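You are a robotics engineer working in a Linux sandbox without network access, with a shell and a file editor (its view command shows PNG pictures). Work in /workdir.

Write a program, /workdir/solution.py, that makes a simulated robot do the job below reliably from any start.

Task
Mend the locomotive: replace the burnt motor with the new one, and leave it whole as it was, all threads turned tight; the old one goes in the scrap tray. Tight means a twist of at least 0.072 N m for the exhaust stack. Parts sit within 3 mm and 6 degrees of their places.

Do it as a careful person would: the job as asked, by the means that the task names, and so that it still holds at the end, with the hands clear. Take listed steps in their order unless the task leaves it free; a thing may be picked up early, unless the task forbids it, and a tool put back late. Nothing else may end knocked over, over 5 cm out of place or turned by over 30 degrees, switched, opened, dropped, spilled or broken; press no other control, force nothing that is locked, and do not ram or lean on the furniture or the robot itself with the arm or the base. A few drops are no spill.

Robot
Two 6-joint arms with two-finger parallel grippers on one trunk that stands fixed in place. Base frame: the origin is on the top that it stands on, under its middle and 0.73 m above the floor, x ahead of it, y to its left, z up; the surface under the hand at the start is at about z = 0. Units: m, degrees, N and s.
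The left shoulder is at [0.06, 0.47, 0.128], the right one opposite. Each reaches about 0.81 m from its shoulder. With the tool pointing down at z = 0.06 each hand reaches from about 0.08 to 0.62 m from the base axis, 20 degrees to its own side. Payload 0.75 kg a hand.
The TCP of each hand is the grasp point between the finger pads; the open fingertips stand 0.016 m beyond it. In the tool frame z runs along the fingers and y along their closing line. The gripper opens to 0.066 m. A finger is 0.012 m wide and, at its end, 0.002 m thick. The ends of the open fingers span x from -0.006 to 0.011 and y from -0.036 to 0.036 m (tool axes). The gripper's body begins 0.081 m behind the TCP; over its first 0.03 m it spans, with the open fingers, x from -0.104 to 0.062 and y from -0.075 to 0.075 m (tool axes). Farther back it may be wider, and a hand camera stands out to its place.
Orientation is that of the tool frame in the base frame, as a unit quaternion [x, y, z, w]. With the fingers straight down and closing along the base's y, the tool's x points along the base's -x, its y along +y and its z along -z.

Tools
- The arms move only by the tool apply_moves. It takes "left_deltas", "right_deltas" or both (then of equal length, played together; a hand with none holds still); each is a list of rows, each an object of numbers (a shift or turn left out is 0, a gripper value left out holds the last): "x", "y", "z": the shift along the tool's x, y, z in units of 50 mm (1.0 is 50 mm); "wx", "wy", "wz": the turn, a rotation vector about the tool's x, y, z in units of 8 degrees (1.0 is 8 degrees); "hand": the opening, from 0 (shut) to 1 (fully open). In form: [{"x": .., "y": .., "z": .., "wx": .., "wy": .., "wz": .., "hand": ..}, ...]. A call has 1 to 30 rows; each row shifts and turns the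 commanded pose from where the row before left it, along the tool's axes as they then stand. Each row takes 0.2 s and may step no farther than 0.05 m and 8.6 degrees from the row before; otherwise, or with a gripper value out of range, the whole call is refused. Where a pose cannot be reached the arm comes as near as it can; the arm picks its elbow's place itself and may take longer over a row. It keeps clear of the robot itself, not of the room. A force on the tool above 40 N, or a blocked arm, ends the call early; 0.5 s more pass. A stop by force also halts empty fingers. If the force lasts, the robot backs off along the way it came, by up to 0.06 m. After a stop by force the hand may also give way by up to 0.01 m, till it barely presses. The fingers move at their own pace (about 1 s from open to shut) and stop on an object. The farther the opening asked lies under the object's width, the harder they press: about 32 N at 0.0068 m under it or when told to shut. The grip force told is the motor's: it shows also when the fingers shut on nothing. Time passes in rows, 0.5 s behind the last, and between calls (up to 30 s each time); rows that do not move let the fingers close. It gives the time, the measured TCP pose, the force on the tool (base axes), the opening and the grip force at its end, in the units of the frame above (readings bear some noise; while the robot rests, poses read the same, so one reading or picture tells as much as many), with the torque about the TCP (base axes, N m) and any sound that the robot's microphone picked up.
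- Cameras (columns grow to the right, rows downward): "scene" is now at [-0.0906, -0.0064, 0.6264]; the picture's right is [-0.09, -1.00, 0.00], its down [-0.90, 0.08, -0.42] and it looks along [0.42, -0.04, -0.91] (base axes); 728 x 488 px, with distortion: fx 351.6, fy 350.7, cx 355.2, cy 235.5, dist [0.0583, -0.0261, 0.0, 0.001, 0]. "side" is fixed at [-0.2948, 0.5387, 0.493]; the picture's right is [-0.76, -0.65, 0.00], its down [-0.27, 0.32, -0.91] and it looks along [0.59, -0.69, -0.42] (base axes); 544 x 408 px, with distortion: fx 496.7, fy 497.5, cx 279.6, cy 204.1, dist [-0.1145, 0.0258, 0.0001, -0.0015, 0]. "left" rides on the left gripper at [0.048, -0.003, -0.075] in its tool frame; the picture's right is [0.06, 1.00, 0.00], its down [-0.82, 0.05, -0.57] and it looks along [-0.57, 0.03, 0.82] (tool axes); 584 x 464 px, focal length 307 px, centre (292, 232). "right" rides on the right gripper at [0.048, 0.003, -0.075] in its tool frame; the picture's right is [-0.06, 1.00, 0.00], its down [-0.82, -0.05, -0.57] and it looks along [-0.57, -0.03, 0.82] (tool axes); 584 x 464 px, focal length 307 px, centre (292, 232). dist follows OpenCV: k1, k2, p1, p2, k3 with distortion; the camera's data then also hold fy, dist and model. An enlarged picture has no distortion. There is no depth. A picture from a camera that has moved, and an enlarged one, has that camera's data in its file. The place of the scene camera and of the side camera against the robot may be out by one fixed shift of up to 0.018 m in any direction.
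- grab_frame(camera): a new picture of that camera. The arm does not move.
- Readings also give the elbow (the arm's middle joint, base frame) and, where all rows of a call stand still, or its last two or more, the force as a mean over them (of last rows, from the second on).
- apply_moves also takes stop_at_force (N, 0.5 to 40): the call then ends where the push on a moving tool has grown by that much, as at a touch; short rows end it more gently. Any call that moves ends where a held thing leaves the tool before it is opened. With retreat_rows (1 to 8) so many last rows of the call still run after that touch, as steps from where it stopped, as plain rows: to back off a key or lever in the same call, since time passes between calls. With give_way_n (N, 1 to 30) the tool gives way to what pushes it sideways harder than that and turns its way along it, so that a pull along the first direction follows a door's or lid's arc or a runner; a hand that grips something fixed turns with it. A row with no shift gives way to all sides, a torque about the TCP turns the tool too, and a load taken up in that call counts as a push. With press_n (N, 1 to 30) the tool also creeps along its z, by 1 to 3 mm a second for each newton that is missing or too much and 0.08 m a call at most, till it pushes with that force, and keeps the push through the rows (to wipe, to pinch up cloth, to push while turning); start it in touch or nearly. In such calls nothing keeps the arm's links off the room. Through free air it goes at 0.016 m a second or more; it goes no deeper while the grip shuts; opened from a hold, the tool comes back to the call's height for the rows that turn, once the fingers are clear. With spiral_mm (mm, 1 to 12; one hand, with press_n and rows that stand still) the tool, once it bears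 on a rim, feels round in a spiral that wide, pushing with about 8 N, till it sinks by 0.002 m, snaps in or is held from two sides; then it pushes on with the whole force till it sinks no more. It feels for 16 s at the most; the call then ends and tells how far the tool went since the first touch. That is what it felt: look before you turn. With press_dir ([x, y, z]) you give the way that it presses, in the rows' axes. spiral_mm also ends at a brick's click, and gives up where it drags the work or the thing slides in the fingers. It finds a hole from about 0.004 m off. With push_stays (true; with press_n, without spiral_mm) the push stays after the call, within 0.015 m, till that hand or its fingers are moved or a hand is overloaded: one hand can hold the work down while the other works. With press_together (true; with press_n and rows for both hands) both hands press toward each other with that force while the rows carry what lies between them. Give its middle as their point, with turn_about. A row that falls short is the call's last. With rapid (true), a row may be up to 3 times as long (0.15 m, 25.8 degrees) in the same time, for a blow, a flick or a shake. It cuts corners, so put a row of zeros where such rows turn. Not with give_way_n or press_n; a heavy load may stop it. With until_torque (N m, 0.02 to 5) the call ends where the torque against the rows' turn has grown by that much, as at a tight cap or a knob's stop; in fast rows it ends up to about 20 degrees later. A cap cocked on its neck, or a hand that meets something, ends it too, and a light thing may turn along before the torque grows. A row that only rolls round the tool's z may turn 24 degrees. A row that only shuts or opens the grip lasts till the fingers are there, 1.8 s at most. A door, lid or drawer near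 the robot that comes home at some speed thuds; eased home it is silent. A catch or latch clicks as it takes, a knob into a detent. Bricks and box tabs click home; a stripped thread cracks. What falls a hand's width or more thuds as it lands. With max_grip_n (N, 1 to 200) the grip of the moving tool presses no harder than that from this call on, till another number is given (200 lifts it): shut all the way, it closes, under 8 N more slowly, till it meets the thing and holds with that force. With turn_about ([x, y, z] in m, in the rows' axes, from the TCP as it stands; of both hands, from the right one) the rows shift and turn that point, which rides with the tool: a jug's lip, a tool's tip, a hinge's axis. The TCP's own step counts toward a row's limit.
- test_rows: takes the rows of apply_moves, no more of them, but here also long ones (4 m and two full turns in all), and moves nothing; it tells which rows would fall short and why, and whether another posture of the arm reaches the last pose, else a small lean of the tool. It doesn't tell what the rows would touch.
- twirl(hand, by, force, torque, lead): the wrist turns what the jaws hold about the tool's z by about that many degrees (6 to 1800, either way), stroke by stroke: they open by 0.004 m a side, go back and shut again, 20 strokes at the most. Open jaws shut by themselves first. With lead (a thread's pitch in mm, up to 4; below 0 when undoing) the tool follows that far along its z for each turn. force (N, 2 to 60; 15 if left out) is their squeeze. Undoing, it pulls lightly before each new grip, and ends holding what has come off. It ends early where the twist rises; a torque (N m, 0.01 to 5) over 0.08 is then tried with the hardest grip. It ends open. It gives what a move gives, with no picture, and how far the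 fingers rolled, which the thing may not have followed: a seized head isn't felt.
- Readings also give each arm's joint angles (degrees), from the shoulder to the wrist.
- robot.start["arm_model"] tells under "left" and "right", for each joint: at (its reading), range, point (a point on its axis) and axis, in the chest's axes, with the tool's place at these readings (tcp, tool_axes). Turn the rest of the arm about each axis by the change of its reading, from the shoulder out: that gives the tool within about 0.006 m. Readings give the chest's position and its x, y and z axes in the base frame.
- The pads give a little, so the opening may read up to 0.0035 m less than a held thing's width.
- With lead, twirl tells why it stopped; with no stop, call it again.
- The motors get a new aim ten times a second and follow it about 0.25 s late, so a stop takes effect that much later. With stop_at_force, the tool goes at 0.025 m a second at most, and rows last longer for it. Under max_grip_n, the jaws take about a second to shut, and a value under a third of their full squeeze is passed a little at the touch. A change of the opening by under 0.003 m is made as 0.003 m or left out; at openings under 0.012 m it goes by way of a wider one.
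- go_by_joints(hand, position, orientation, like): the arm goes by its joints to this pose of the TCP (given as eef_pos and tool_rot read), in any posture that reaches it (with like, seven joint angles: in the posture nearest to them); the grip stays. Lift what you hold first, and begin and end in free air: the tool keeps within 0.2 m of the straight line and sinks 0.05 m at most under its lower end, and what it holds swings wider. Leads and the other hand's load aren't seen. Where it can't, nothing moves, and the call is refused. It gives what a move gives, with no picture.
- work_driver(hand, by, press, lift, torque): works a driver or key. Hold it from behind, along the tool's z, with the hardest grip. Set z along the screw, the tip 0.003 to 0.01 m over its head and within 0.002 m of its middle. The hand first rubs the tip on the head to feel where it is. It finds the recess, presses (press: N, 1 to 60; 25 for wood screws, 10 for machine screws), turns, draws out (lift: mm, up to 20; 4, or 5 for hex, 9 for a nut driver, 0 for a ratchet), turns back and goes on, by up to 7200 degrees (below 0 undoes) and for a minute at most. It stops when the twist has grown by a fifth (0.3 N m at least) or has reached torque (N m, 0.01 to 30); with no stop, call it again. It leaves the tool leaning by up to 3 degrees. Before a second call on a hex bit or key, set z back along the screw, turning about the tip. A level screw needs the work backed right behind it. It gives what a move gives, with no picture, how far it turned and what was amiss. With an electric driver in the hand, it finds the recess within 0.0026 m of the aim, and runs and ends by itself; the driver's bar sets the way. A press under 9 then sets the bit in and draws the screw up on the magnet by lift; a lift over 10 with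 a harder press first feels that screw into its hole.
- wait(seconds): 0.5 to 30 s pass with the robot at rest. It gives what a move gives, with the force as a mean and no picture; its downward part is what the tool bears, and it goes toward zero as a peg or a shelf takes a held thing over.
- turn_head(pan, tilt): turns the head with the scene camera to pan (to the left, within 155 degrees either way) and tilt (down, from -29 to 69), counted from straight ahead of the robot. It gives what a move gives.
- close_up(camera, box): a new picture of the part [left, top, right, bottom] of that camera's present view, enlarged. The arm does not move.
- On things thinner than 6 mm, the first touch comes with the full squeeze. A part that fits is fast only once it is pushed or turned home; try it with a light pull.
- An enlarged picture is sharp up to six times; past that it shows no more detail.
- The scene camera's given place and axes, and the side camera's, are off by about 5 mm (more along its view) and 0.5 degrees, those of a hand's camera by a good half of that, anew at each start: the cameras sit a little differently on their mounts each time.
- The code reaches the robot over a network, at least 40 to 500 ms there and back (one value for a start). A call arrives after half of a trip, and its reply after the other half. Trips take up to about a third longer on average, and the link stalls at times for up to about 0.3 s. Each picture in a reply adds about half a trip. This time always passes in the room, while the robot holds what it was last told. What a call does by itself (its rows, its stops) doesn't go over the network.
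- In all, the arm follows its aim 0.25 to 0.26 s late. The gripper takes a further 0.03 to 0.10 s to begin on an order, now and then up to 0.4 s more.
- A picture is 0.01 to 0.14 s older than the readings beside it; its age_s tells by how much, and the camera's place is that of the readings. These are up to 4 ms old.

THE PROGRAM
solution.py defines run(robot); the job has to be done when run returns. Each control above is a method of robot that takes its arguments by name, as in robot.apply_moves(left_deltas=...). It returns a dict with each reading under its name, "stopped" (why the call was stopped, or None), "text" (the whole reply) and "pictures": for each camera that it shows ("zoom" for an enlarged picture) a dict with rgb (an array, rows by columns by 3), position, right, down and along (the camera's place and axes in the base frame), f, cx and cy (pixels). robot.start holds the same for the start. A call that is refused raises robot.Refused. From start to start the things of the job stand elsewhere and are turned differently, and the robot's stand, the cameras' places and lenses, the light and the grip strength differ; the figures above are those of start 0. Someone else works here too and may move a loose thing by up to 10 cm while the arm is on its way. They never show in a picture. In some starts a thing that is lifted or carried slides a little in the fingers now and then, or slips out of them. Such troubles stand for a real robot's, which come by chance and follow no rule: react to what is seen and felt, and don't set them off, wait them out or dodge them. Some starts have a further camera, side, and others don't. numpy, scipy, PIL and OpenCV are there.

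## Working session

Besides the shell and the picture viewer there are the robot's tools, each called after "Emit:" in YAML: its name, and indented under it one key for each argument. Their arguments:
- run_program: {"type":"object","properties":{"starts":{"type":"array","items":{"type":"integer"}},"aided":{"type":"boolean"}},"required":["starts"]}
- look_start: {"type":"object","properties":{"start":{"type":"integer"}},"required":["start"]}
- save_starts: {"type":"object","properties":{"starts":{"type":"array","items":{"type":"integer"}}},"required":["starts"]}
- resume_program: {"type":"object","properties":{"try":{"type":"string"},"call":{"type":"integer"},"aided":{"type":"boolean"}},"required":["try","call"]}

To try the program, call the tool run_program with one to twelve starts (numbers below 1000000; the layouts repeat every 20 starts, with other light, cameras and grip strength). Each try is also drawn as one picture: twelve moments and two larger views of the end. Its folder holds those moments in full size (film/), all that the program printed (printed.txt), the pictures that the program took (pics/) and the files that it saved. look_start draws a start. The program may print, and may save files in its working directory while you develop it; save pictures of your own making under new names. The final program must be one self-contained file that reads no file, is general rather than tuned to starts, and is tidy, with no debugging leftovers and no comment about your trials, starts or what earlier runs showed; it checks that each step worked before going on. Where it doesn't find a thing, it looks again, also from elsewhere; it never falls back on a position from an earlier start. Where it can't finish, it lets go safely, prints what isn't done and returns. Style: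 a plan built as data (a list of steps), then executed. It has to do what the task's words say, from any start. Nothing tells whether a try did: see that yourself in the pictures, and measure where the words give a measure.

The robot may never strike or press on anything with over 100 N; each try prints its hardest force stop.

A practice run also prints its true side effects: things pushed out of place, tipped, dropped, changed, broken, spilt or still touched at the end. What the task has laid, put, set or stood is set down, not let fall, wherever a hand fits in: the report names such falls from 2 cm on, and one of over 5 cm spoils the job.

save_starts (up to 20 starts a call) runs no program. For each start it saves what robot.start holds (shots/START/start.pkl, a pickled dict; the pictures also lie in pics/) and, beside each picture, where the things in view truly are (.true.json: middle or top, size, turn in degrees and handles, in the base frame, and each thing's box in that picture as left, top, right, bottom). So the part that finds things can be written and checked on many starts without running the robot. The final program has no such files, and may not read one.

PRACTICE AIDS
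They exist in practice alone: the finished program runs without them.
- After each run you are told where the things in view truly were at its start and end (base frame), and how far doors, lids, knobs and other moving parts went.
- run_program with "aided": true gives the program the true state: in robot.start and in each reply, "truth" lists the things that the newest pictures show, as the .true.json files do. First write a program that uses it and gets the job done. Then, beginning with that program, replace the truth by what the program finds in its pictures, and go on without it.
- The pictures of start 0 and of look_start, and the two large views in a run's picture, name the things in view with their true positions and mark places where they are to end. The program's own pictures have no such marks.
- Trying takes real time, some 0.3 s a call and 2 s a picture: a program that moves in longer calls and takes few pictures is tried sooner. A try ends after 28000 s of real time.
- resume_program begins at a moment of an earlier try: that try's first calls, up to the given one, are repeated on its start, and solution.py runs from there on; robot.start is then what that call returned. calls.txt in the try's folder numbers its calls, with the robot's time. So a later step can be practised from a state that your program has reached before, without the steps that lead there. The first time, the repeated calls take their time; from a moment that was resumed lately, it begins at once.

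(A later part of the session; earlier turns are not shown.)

View /workdir/pics/ov0.png

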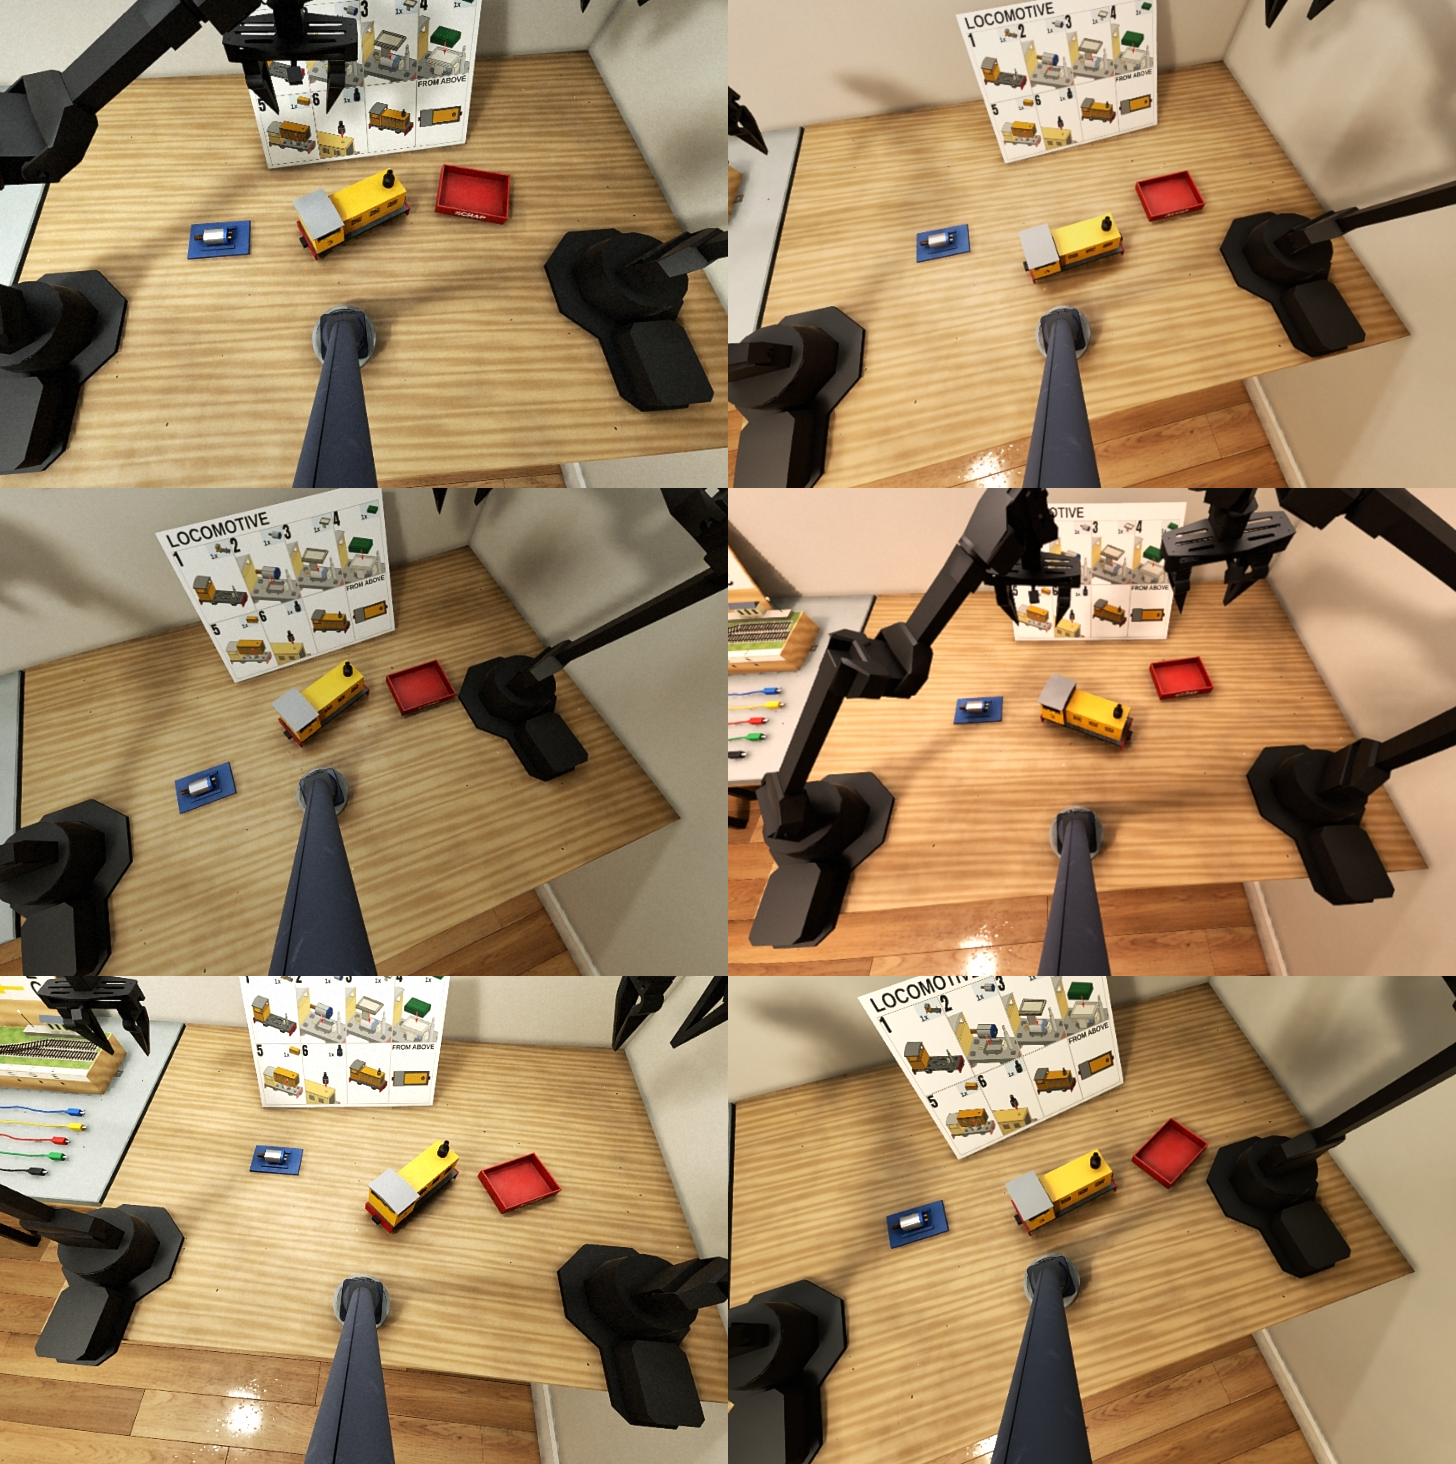

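View /workdir/pics/ov1.png

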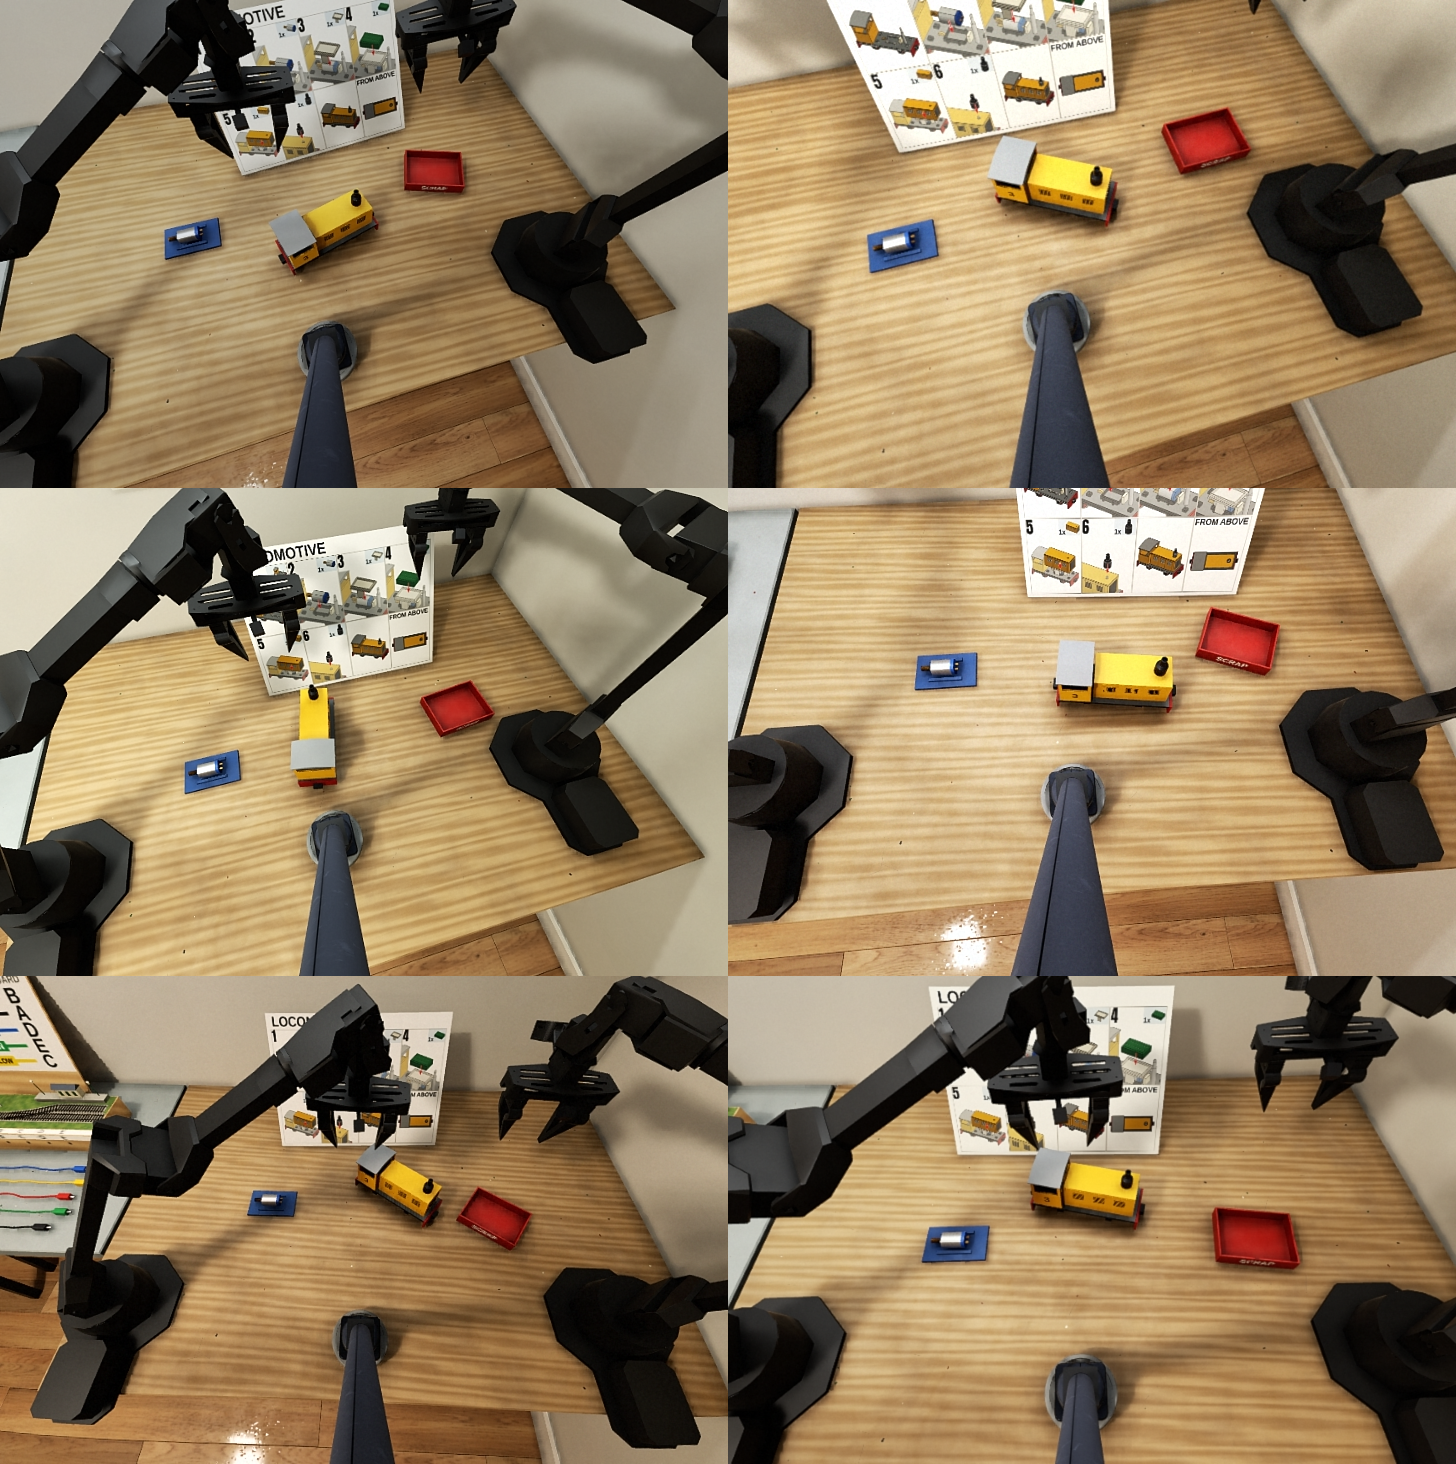

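View /workdir/pics/ov2.png

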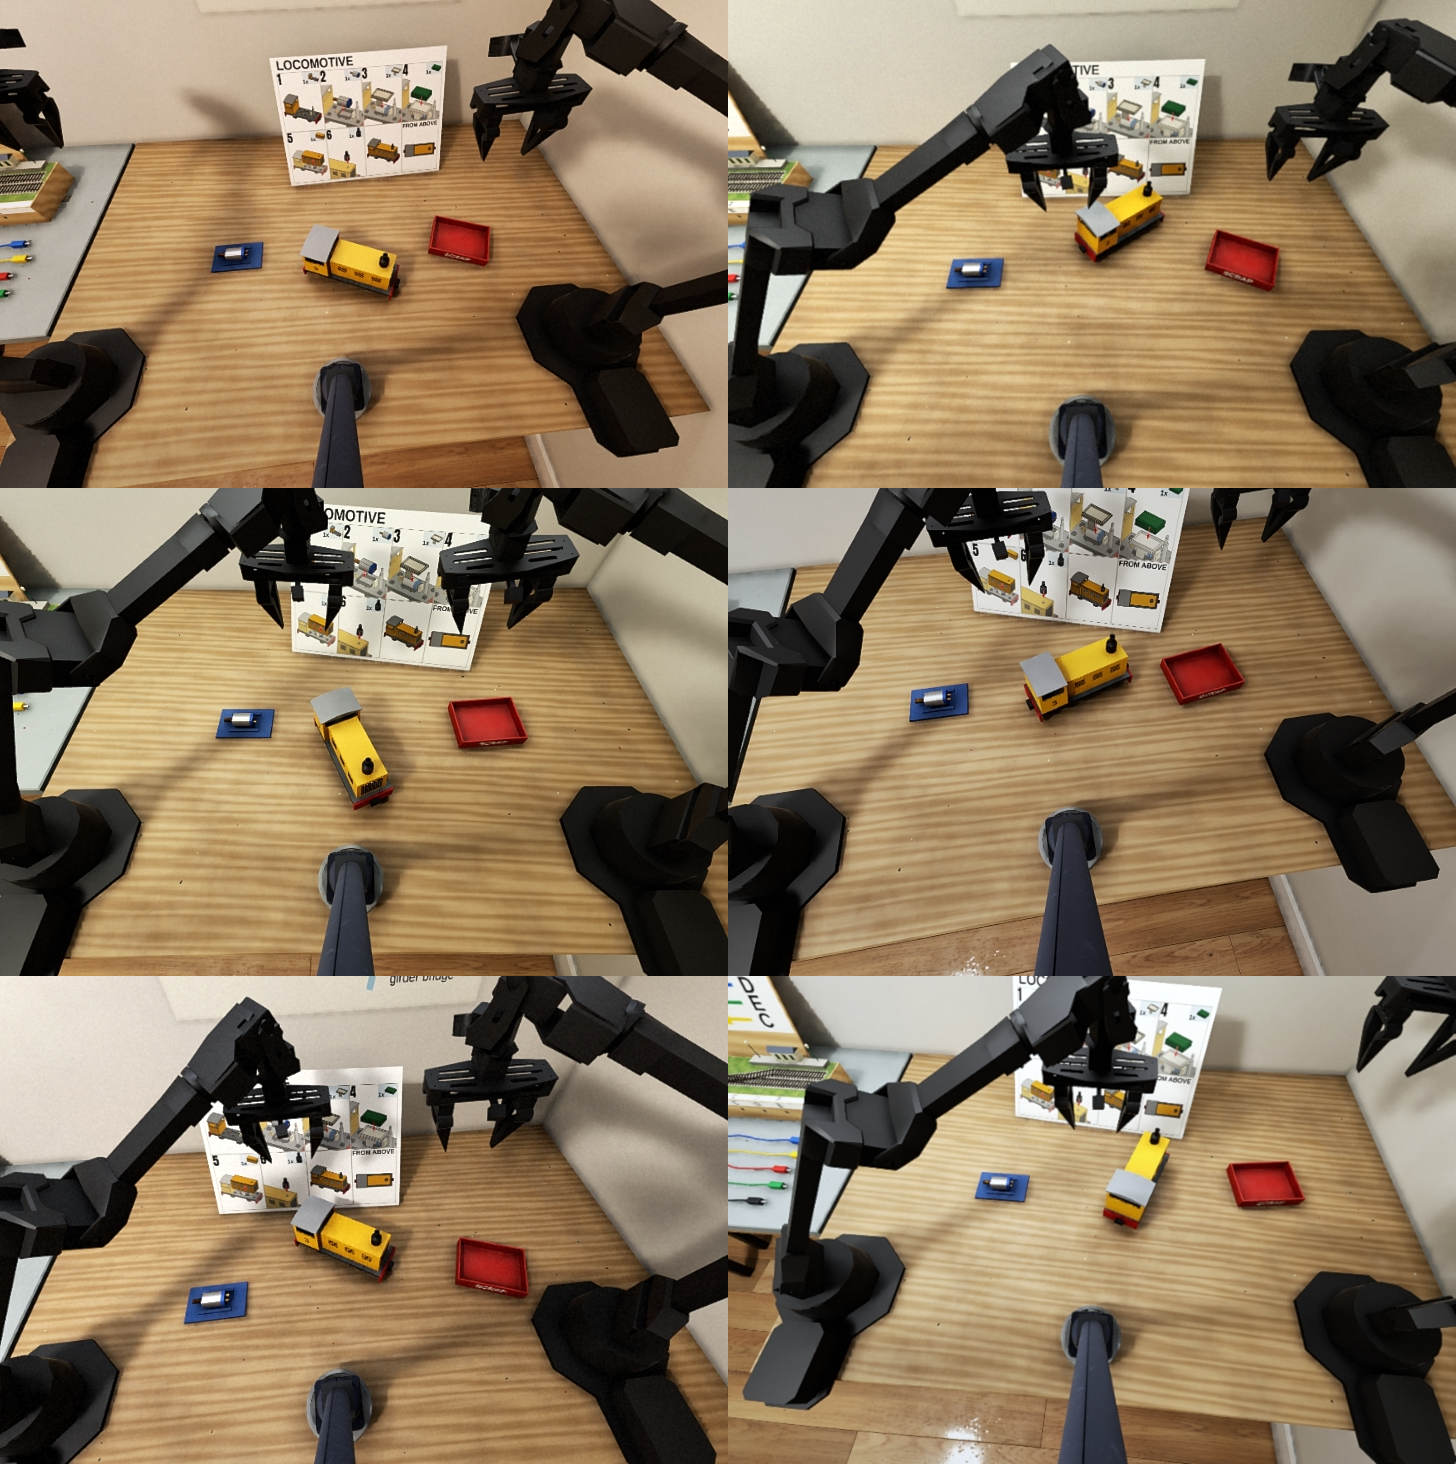

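```bash
cd /workdir; cat > solution.py <<'E'
import numpy as np, cv2
def run(robot):
    def cu(cam, box, name):
        r = robot.close_up(camera=cam, box=box)
        print(name, r['text'][:600], {k:{a:(b.shape if a=='rgb' else b) for a,b in v.items()} for k,v in r['pictures'].items()})
        cv2.imwrite(name+'.png', r['pictures']['zoom']['rgb'][:,:,::-1])
    cu('scene',[160,0,400,185],'leaf')
    cu('scene',[170,40,290,125],'leaf1')
    cu('scene',[280,10,400,100],'leaf2')
    cu('scene',[200,100,320,185],'leaf3')
    cu('scene',[290,80,400,165],'leaf4')
    cu('scene',[260,165,380,260],'loco')
    cu('scene',[160,260,260,335],'motor')
    r=robot.grab_frame(camera='side')
    print(r['text'])
    r=robot.apply_moves(left_deltas=[{'z':0.1}])
    print(r['text'], list(r['pictures']))
    print(robot.start.get('truth'))
    print([a for a in dir(robot) if not a.startswith('_')])
E
```

```text
(no output)
```

Emit:
run_program:
  starts: [2]
  aided: true

```text
start 2: the program ran to its end; ended at 2 s after 9 calls; force stops 0; side effects: none; picture: runs/002_start2/film.png
truly, at the start (base frame, m): diesel locomotive middle [0.181, -0.067, 0.056], turned -70.0 degrees; new motor middle [0.106, 0.227, 0.017], turned -90.0 degrees; engine bonnet middle [0.19, -0.091, 0.065], turned -70.0 degrees; exhaust stack middle [0.204, -0.131, 0.11], turned -70.0 degrees; scrap tray top [0.155, -0.291, 0.004], turned -91.0 degrees; scrap tray middle [0.155, -0.291, 0.013], turned -91.0 degrees; locomotive leaflet middle [0.426, -0.097, 0.133], turned -89.0 degrees
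truly, at the end (base frame, m): diesel locomotive middle [0.181, -0.067, 0.056], turned -70.0 degrees; new motor middle [0.106, 0.227, 0.017], turned -90.0 degrees; engine bonnet middle [0.19, -0.091, 0.065], turned -70.0 degrees; exhaust stack middle [0.204, -0.131, 0.11], turned -70.0 degrees; scrap tray top [0.155, -0.291, 0.004], turned -91.0 degrees; scrap tray middle [0.155, -0.291, 0.013], turned -91.0 degrees; locomotive leaflet middle [0.426, -0.097, 0.133], turned -89.0 degrees
 422.9, 'cy': 894.0, 'age_s': 0.102, 'rgb': (485, 728, 3)}}
loco 5.11 times; it has an f, cx and cy of its own {'zoom': {'position': array([-0.0987, -0.024 ,  0.6236]), 'right': array([-0.3645, -0.9312,  0.    ]), 'down': array([-0.86  ,  0.3366, -0.3835]), 'along': array([ 0.3571, -0.1398, -0.9235]), 'f': 1488.2, 'cx': 542.6, 'cy': 359.9, 'age_s': 0.091, 'rgb': (485, 728, 3)}}
motor 6.51 times; it has an f, cx and cy of its own {'zoom': {'position': array([-0.0987, -0.024 ,  0.6236]), 'right': array([-0.3645, -0.9312,  0.    ]), 'down': array([-0.86  ,  0.3366, -0.3835]), 'along': array([ 0.3571, -0.1398, -0.9235]), 'f': 1894.6, 'cx': 1293.7, 'cy': -156.9, 'age_s': 0.104, 'rgb': (485, 728, 3)}}
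taken
time_s: 2.3
left_eef_pos: [0.3976, 0.47, 0.2874]
left_tool_rot: [0.002, 1.0, 0.001, -0.005]
left_ft_force: [5.7, 0.0, 5.4]
left_torque: [-0.04, 0.27, -0.01]
left_gripper_width: 0.066
left_grip_force: 0.0
left_joint angles: [0.1, -2.8, 0.0, 82.0, -0.1, 101.4, -0.2]
left_elbow: [0.1048, 0.47, 0.4311]
right_eef_pos: [0.3347, -0.385, 0.297]
right_tool_rot: [0.0, 1.0, -0.001, -0.004]
right_ft_force: [-2.0, -0.3, -1.4]
right_torque: [-0.02, -0.12, -0.03]
right_gripper_width: 0.066
right_grip_force: 0.0
right_joint angles: [17.1, -12.0, 0.0, 89.9, 0.1, 102.7, 17.1]
right_elbow: [0.056, -0.4709, 0.4339]
left joints allow a turn about the tool's z of: [170.0, -170.0]
chest position: [-0.0001, -0.0001, 0.128]
chest axes: [[1.0, 0.0, 0.0], [0.0, 1.0, 0.0], [0.0, 0.0, 1.0]]
head pan, tilt: [-21.4, 67.4] []
[{'name': 'diesel locomotive', 'centre': [0.181, -0.067, 0.056], 'size': [0.216, 0.08, 0.111], 'yaw': -70.0, 'tilt': 0, 'foot_top_z': [0.0, 0.111]}, {'name': 'new motor', 'centre': [0.106, 0.227, 0.017], 'size': [0.066, 0.028, 0.022], 'yaw': -90.0, 'tilt': 0, 'foot_top_z': [0.006, 0.028]}, {'name': 'engine bonnet', 'centre': [0.19, -0.091, 0.065], 'size': [0.124, 0.056, 0.054], 'yaw': -70.0, 'tilt': 0, 'foot_top_z': [0.038, 0.092]}, {'name': 'exhaust stack', 'centre': [0.204, -0.131, 0.11], 'size': [0.02, 0.02, 0.036], 'yaw': -70.0, 'tilt': 0, 'foot_top_z': [0.092, 0.128]}, {'name': 'scrap tray', 'top': [0.155, -0.291, 0.004], 'size': [0.122, 0.092], 'yaw': -91.0}, {'name': 'scrap tray', 'centre': [0.155, -0.291, 0.013], 'size': [0.13, 0.1, 0.026], 'yaw': -91.0, 'tilt': 0, 'foot_top_z': [0.0, 0.026]}, {'name': 'locomotive leaflet', 'centre': [0.426, -0.097, 0.133], 'size': [0.42, 0.193, 0.265], 'yaw': -89.0, 'tilt': 0, 'foot_top_z': [0.0, 0.265]}]
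['Refused', 'start']
```

```bash
cd /workdir; ls -R runs/002_start2 | head -50; cat runs/002_start2/calls.txt; cd runs/002_start2; python3 -c "
import cv2,numpy as np
ims=[cv2.imread(n+'.png') for n in ['leaf1','leaf2','leaf3','leaf4','loco','motor']]
cv2.imwrite('/workdir/pics/v.png',np.vstack([np.hstack(ims[i*2:i*2+2]) for i in range(3)]))"
```

```text
runs/002_start2:
calls.txt
film
film.png
leaf.png
leaf1.png
leaf2.png
leaf3.png
leaf4.png
loco.png
motor.png
pics
printed.txt
solution.py

runs/002_start2/film:
00_0s.png
01_0s.png
02_0s.png
03_0s.png
04_0s.png
05_0s.png
06_2s.png
07_2s.png
08_2s.png
09_2s.png
10_2s.png
11_2s.png

runs/002_start2/pics:
000_left.json
000_left.png
000_right.json
000_right.png
000_scene.json
000_scene.png
000_side.json
000_side.png
001_zoom.json
001_zoom.png
002_zoom.json
002_zoom.png
003_zoom.json
003_zoom.png
004_zoom.json
004_zoom.png
005_zoom.json
005_zoom.png
006_zoom.json
006_zoom.png
1 0.1 s close_up
2 0.3 s close_up
3 0.5 s close_up
4 0.7 s close_up
5 0.9 s close_up
6 1.1 s close_up
7 1.2 s close_up
8 1.4 s grab_frame
9 2.3 s apply_moves
```

View /workdir/pics/v.png

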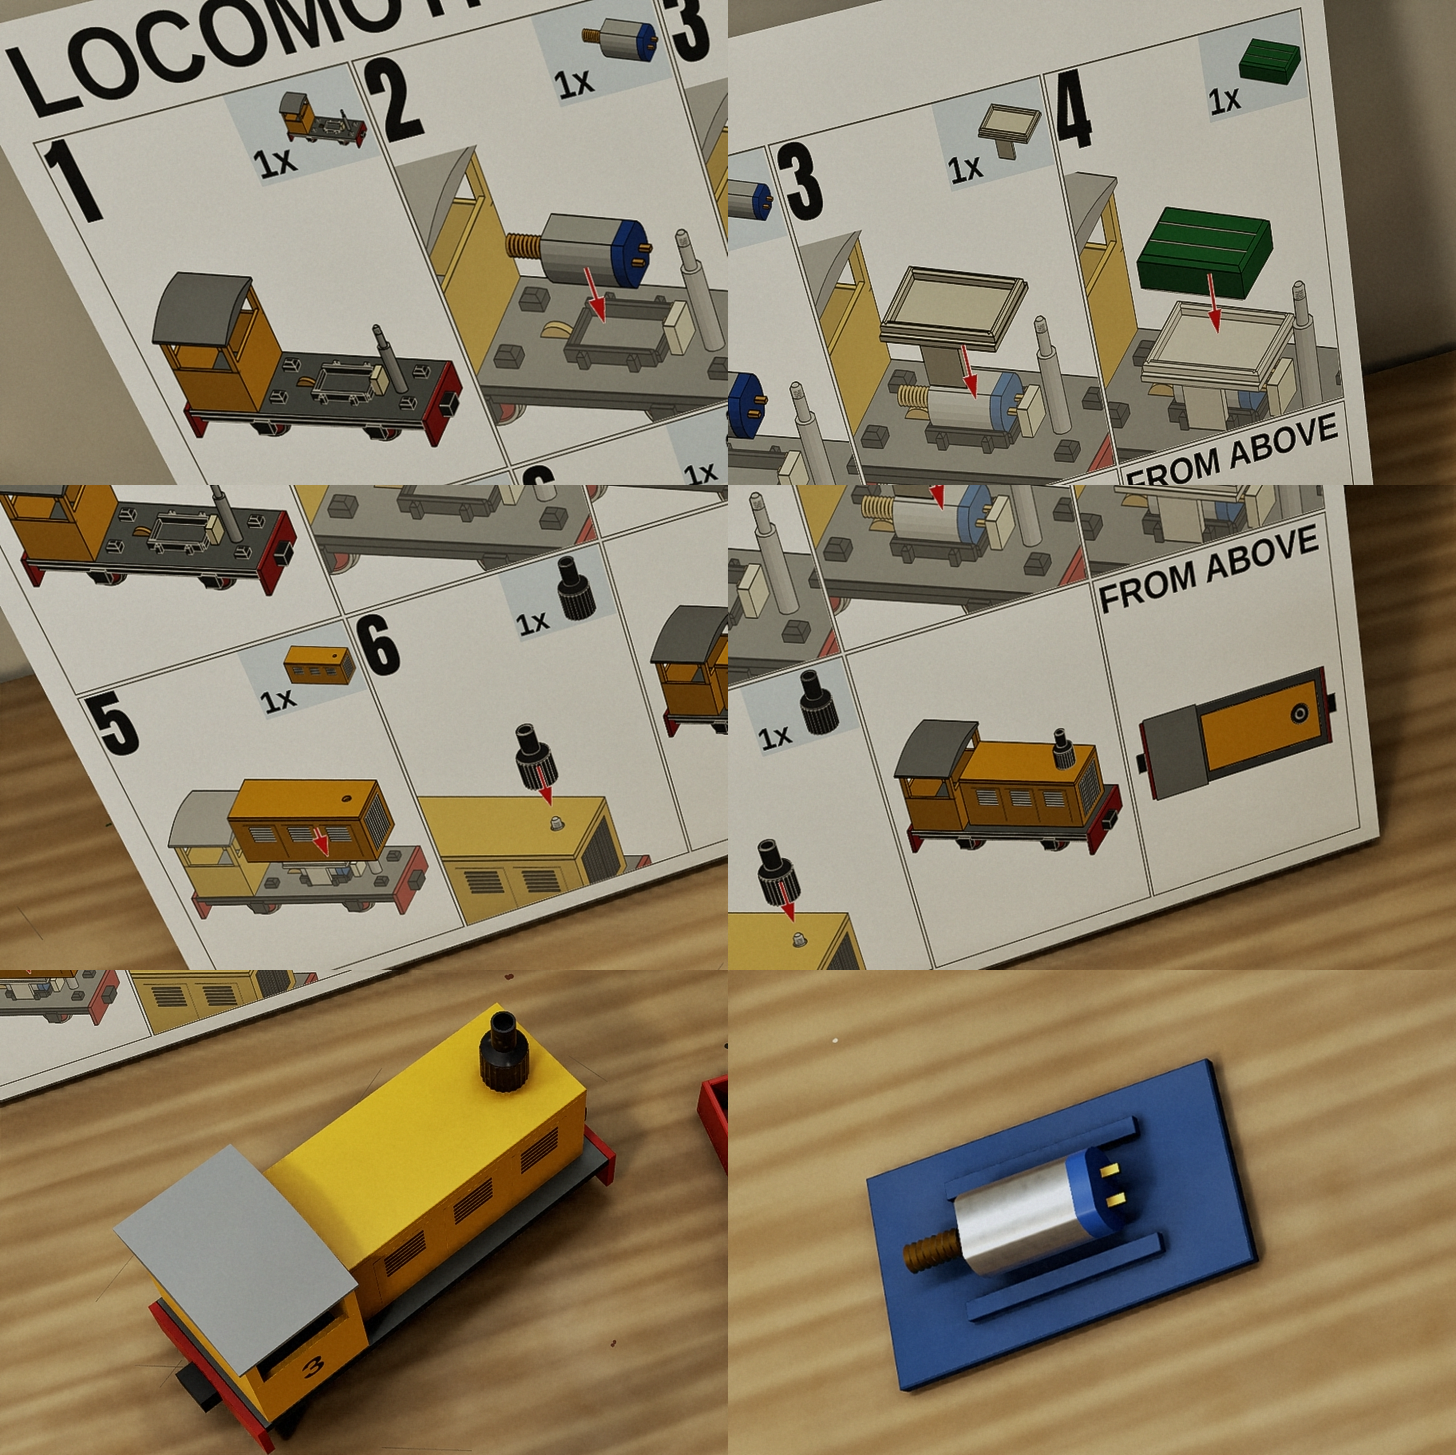

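```bash
mkdir -p /workdir/dev; cd /workdir/dev; cat > base0.py <<'E'
import numpy as np, cv2, pickle, time
from scipy.spatial.transform import Rotation as Rot
np.set_printoptions(precision=4, suppress=True, linewidth=160)
def pose(p, R=None):
    T=np.eye(4); T[:3,3]=p
    if R is not None: T[:3,:3]=R
    return T
def rz(deg): return Rot.from_euler('z',deg,degrees=True).as_matrix()
def down(yaw): return rz(yaw)@np.diag([-1.,1,-1])
class Bot:
    def __init__(s, robot):
        s.r=robot; s.last=robot.start; s.n=0; s.log=[]
    def T(s,h):
        return pose(s.last[h+'_eef_pos'], Rot.from_quat(s.last[h+'_tool_rot']).as_matrix())
    def call(s,name,**k):
        r=getattr(s.r,name)(**k)
        if 'left_eef_pos' in r: s.last=r
        return r
    def show(s,h,tag=''):
        l=s.last; T=s.T(h)
        print(tag,'t',l['time_s'],'p',T[:3,3]*1000,'rv',np.round(Rot.from_matrix(T[:3,:3]@np.diag([-1.,1,-1])).as_euler('zyx',degrees=True),2),'F',l[h+'_ft_force'],'Tq',l[h+'_torque'],'w',l[h+'_gripper_width'],l[h+'_grip_force'],'J',l[h+'_joint angles'],l['stopped'])
    def rows(s,A,B,step=0.03,ang=8.,n=None):
        dp=B[:3,3]-A[:3,3]; rv=Rot.from_matrix(A[:3,:3].T@B[:3,:3]).as_rotvec(degrees=True)
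        n=n or int(max(1,np.ceil(np.linalg.norm(dp)/step),np.ceil(np.linalg.norm(rv)/ang)))
        out=[];R=A[:3,:3]
        for i in range(n):
            d=R.T@dp/n/0.05; w=rv/n/8
            out.append(dict(x=float(d[0]),y=float(d[1]),z=float(d[2]),wx=float(w[0]),wy=float(w[1]),wz=float(w[2])))
            R=R@Rot.from_rotvec(rv/n,degrees=True).as_matrix()
        return out
    def go(s,h,B,it=1,step=0.03,**k):
        for i in range(it):
            rows=s.rows(s.T(h),B,step)
            for j in range(0,len(rows),30): r=s.call('apply_moves',**{h+'_deltas':rows[j:j+30]},**k)
        return r
    def shift(s,h,d,step=0.03,**k):
        B=s.T(h); B[:3,3]+=d
        return s.go(h,B,step=step,**k)
    def hand(s,h,w,**k):
        return s.call('apply_moves',**{h+'_deltas':[{'hand':float(w/0.066)}]},**k)
    def pic(s,cam,name,box=None):
        r=s.r.grab_frame(camera=cam) if box is None else s.r.close_up(camera=cam,box=[float(b) for b in box])
        p=dict(r['pictures'][cam if box is None else 'zoom']); p['truth']=r.get('truth'); p['cam']=cam
        p['state']={k:v for k,v in s.last.items() if k not in('pictures','text')}
        cv2.imwrite(name+'.png',p['rgb'][:,:,::-1]); pickle.dump(p,open(name+'.pkl','wb'))
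        return p
def truth(r,name):
    for t in r['truth']:
        if t['name']==name and 'centre' in t: return t
E
cat > e1.py <<'E'
def run(robot):
    b=Bot(robot); h='right'
    L=truth(robot.start,'diesel locomotive'); c=np.array(L['centre']); c[2]=0; yaw=L['yaw']
    TL=pose(c,rz(yaw))
    b.pic('right','open0')
    b.hand(h,0.04); b.show(h); b.pic('right','open40')
    b.hand(h,0.02); b.show(h); b.pic('right','open20')
    b.hand(h,0.0); b.show(h); b.pic('right','open00')
    b.hand(h,0.066); b.show(h)
    B=TL@pose([0.06,0,0.2],down(180))
    print(B)
    for i in range(4):
        b.go(h,B); b.show(h,'go')
    b.pic('right','a0'); b.pic('scene','s0'); b.pic('side','d0')
    k=0
    for ax in 'xyz':
        for sg in (1,-1):
            for i in range(8):
                b.call('apply_moves',right_deltas=[{ax:sg*0.02}]); b.show(h,f'{ax}{sg}')
                if i%2: b.pic('right',f'm{k:02d}'); k+=1
    for ax in ('wx','wy','wz'):
        for sg in (1,-1):
            for i in range(6):
                b.call('apply_moves',right_deltas=[{ax:sg*0.5/8}]); b.show(h,f'{ax}{sg}')
                if i%2: b.pic('right',f'm{k:02d}'); k+=1
    r=b.call('wait',seconds=2); b.show(h,'wait'); print(r['text'])
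E
cat base0.py e1.py > ../solution.py
```

```text
(no output)
```

Emit:
run_program:
  starts: [12]
  aided: true

```text
start 12: the program ran to its end; ended at 96 s after 142 calls; force stops 0; side effects: none; picture: runs/003_start12/film.png
truly, at the start (base frame, m): diesel locomotive middle [0.234, -0.039, 0.056], turned -114.0 degrees; new motor middle [0.306, 0.227, 0.017], turned -90.0 degrees; engine bonnet middle [0.223, -0.063, 0.065], turned -114.0 degrees; exhaust stack middle [0.206, -0.101, 0.11], turned -114.0 degrees; scrap tray top [0.294, -0.304, 0.004], turned -112.0 degrees; scrap tray middle [0.294, -0.304, 0.013], turned -112.0 degrees; motor rest middle [0.306, 0.22, 0.005], turned -90.0 degrees; locomotive leaflet middle [0.624, -0.107, 0.133], turned -88.0 degrees
truly, at the end (base frame, m): diesel locomotive middle [0.234, -0.039, 0.056], turned -114.0 degrees; new motor middle [0.306, 0.227, 0.017], turned -90.0 degrees; engine bonnet middle [0.223, -0.063, 0.065], turned -114.0 degrees; exhaust stack middle [0.206, -0.101, 0.11], turned -114.0 degrees; scrap tray top [0.294, -0.304, 0.004], turned -112.0 degrees; scrap tray middle [0.294, -0.304, 0.013], turned -112.0 degrees; motor rest middle [0.306, 0.22, 0.005], turned -90.0 degrees; locomotive leaflet middle [0.624, -0.107, 0.133], turned -88.0 degrees
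64.94  0.5  -1.13] F [1.2, 5.0, 1.1] Tq [-0.19, 0.03, 0.0] w 0.066 0.0 J [68.6, 10.5, 0.0, 83.6, 0.1, 87.2, 3.7] None
wz1 t 85.2 p [208.5 -90.  191.6] rv [64.53  0.57 -1.03] F [2.5, 5.7, 1.4] Tq [-0.17, 0.05, 0.02] w 0.066 0.0 J [68.6, 10.4, 0.0, 83.6, 0.1, 87.2, 4.0] None
wz1 t 86.3 p [208.5 -90.  191.7] rv [64.02  0.57 -1.03] F [0.9, 3.2, 1.6] Tq [-0.18, 0.01, 0.04] w 0.066 0.1 J [68.6, 10.4, 0.0, 83.6, 0.1, 87.2, 4.5] None
wz1 t 87.2 p [208.6 -90.  191.8] rv [63.35  0.48 -0.97] F [2.5, 5.4, 0.9] Tq [-0.19, 0.03, 0.02] w 0.066 0.0 J [68.6, 10.4, 0.0, 83.6, 0.1, 87.2, 5.3] None
wz-1 t 88.3 p [208.6 -90.  191.9] rv [63.6   0.48 -0.97] F [1.8, 4.9, -0.3] Tq [-0.2, 0.02, -0.03] w 0.066 0.0 J [68.6, 10.4, 0.0, 83.6, 0.1, 87.2, 5.0] None
wz-1 t 89.1 p [208.5 -89.9 192. ] rv [64.01  0.47 -0.97] F [1.0, 3.9, 1.3] Tq [-0.18, 0.05, -0.03] w 0.066 0.1 J [68.6, 10.4, 0.0, 83.6, 0.1, 87.2, 4.6] None
wz-1 t 90.2 p [208.5 -89.9 192.1] rv [64.27  0.47 -0.97] F [1.8, 4.9, 0.2] Tq [-0.18, 0.04, -0.01] w 0.066 0.0 J [68.6, 10.4, 0.0, 83.6, 0.1, 87.2, 4.2] None
wz-1 t 91.1 p [208.5 -89.9 192.1] rv [64.84  0.37 -0.91] F [2.5, 6.7, 1.7] Tq [-0.3, 0.04, -0.02] w 0.066 0.0 J [68.6, 10.3, 0.0, 83.6, 0.1, 87.1, 3.8] None
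wz-1 t 92.2 p [208.6 -89.6 192.1] rv [65.25  0.43 -0.82] F [2.1, 6.9, 2.4] Tq [-0.25, 0.1, -0.01] w 0.066 0.0 J [68.6, 10.3, 0.0, 83.7, 0.1, 87.0, 3.3] None
wz-1 t 93.0 p [208.5 -89.8 191.2] rv [65.92  0.49 -0.72] F [2.6, 7.6, 2.0] Tq [-0.22, 0.07, -0.01] w 0.066 0.0 J [68.6, 10.3, 0.0, 83.8, 0.1, 86.8, 2.7] None
wait t 95.9 p [208.4 -90.1 191.3] rv [65.92  0.49 -0.72] F [3.7, 6.7, 1.9] Tq [-0.13, 0.02, -0.02] w 0.066 0.0 J [68.6, 10.2, 0.0, 83.9, 0.1, 86.8, 2.6] None
time_s: 95.9
left_eef_pos: [0.3974, 0.4695, 0.2819]
left_tool_rot: [-0.001, 1.0, 0.001, -0.004]
left_ft_force: [-0.1, 1.2, 0.2]
left_mean force: [-0.27, 0.02, 0.02]
left_torque: [0.0, -0.01, 0.01]
left_gripper_width: 0.066
left_grip_force: 0.0
left_joint angles: [0.1, -3.1, 0.0, 83.3, 0.0, 100.3, 0.1]
left_elbow: [0.103, 0.4698, 0.4309]
right_eef_pos: [0.2084, -0.0901, 0.1913]
right_tool_rot: [-0.544, 0.839, -0.003, -0.007]
right_ft_force: [3.7, 6.7, 1.9]
right_mean force: [2.52, 7.38, 1.79]
right_torque: [-0.13, 0.02, -0.02]
right_gripper_width: 0.066
right_grip_force: 0.0
right_joint angles: [68.6, 10.2, 0.0, 83.9, 0.1, 86.8, 2.6]
right_elbow: [0.101, -0.3658, 0.4129]
chest position: [0.0001, 0.0, 0.1281]
chest axes: [[1.0, 0.0, 0.0], [0.0, 1.0, 0.0], [0.0, 0.0, 1.0]]
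head pan, tilt: [-6.0, 55.9]
```

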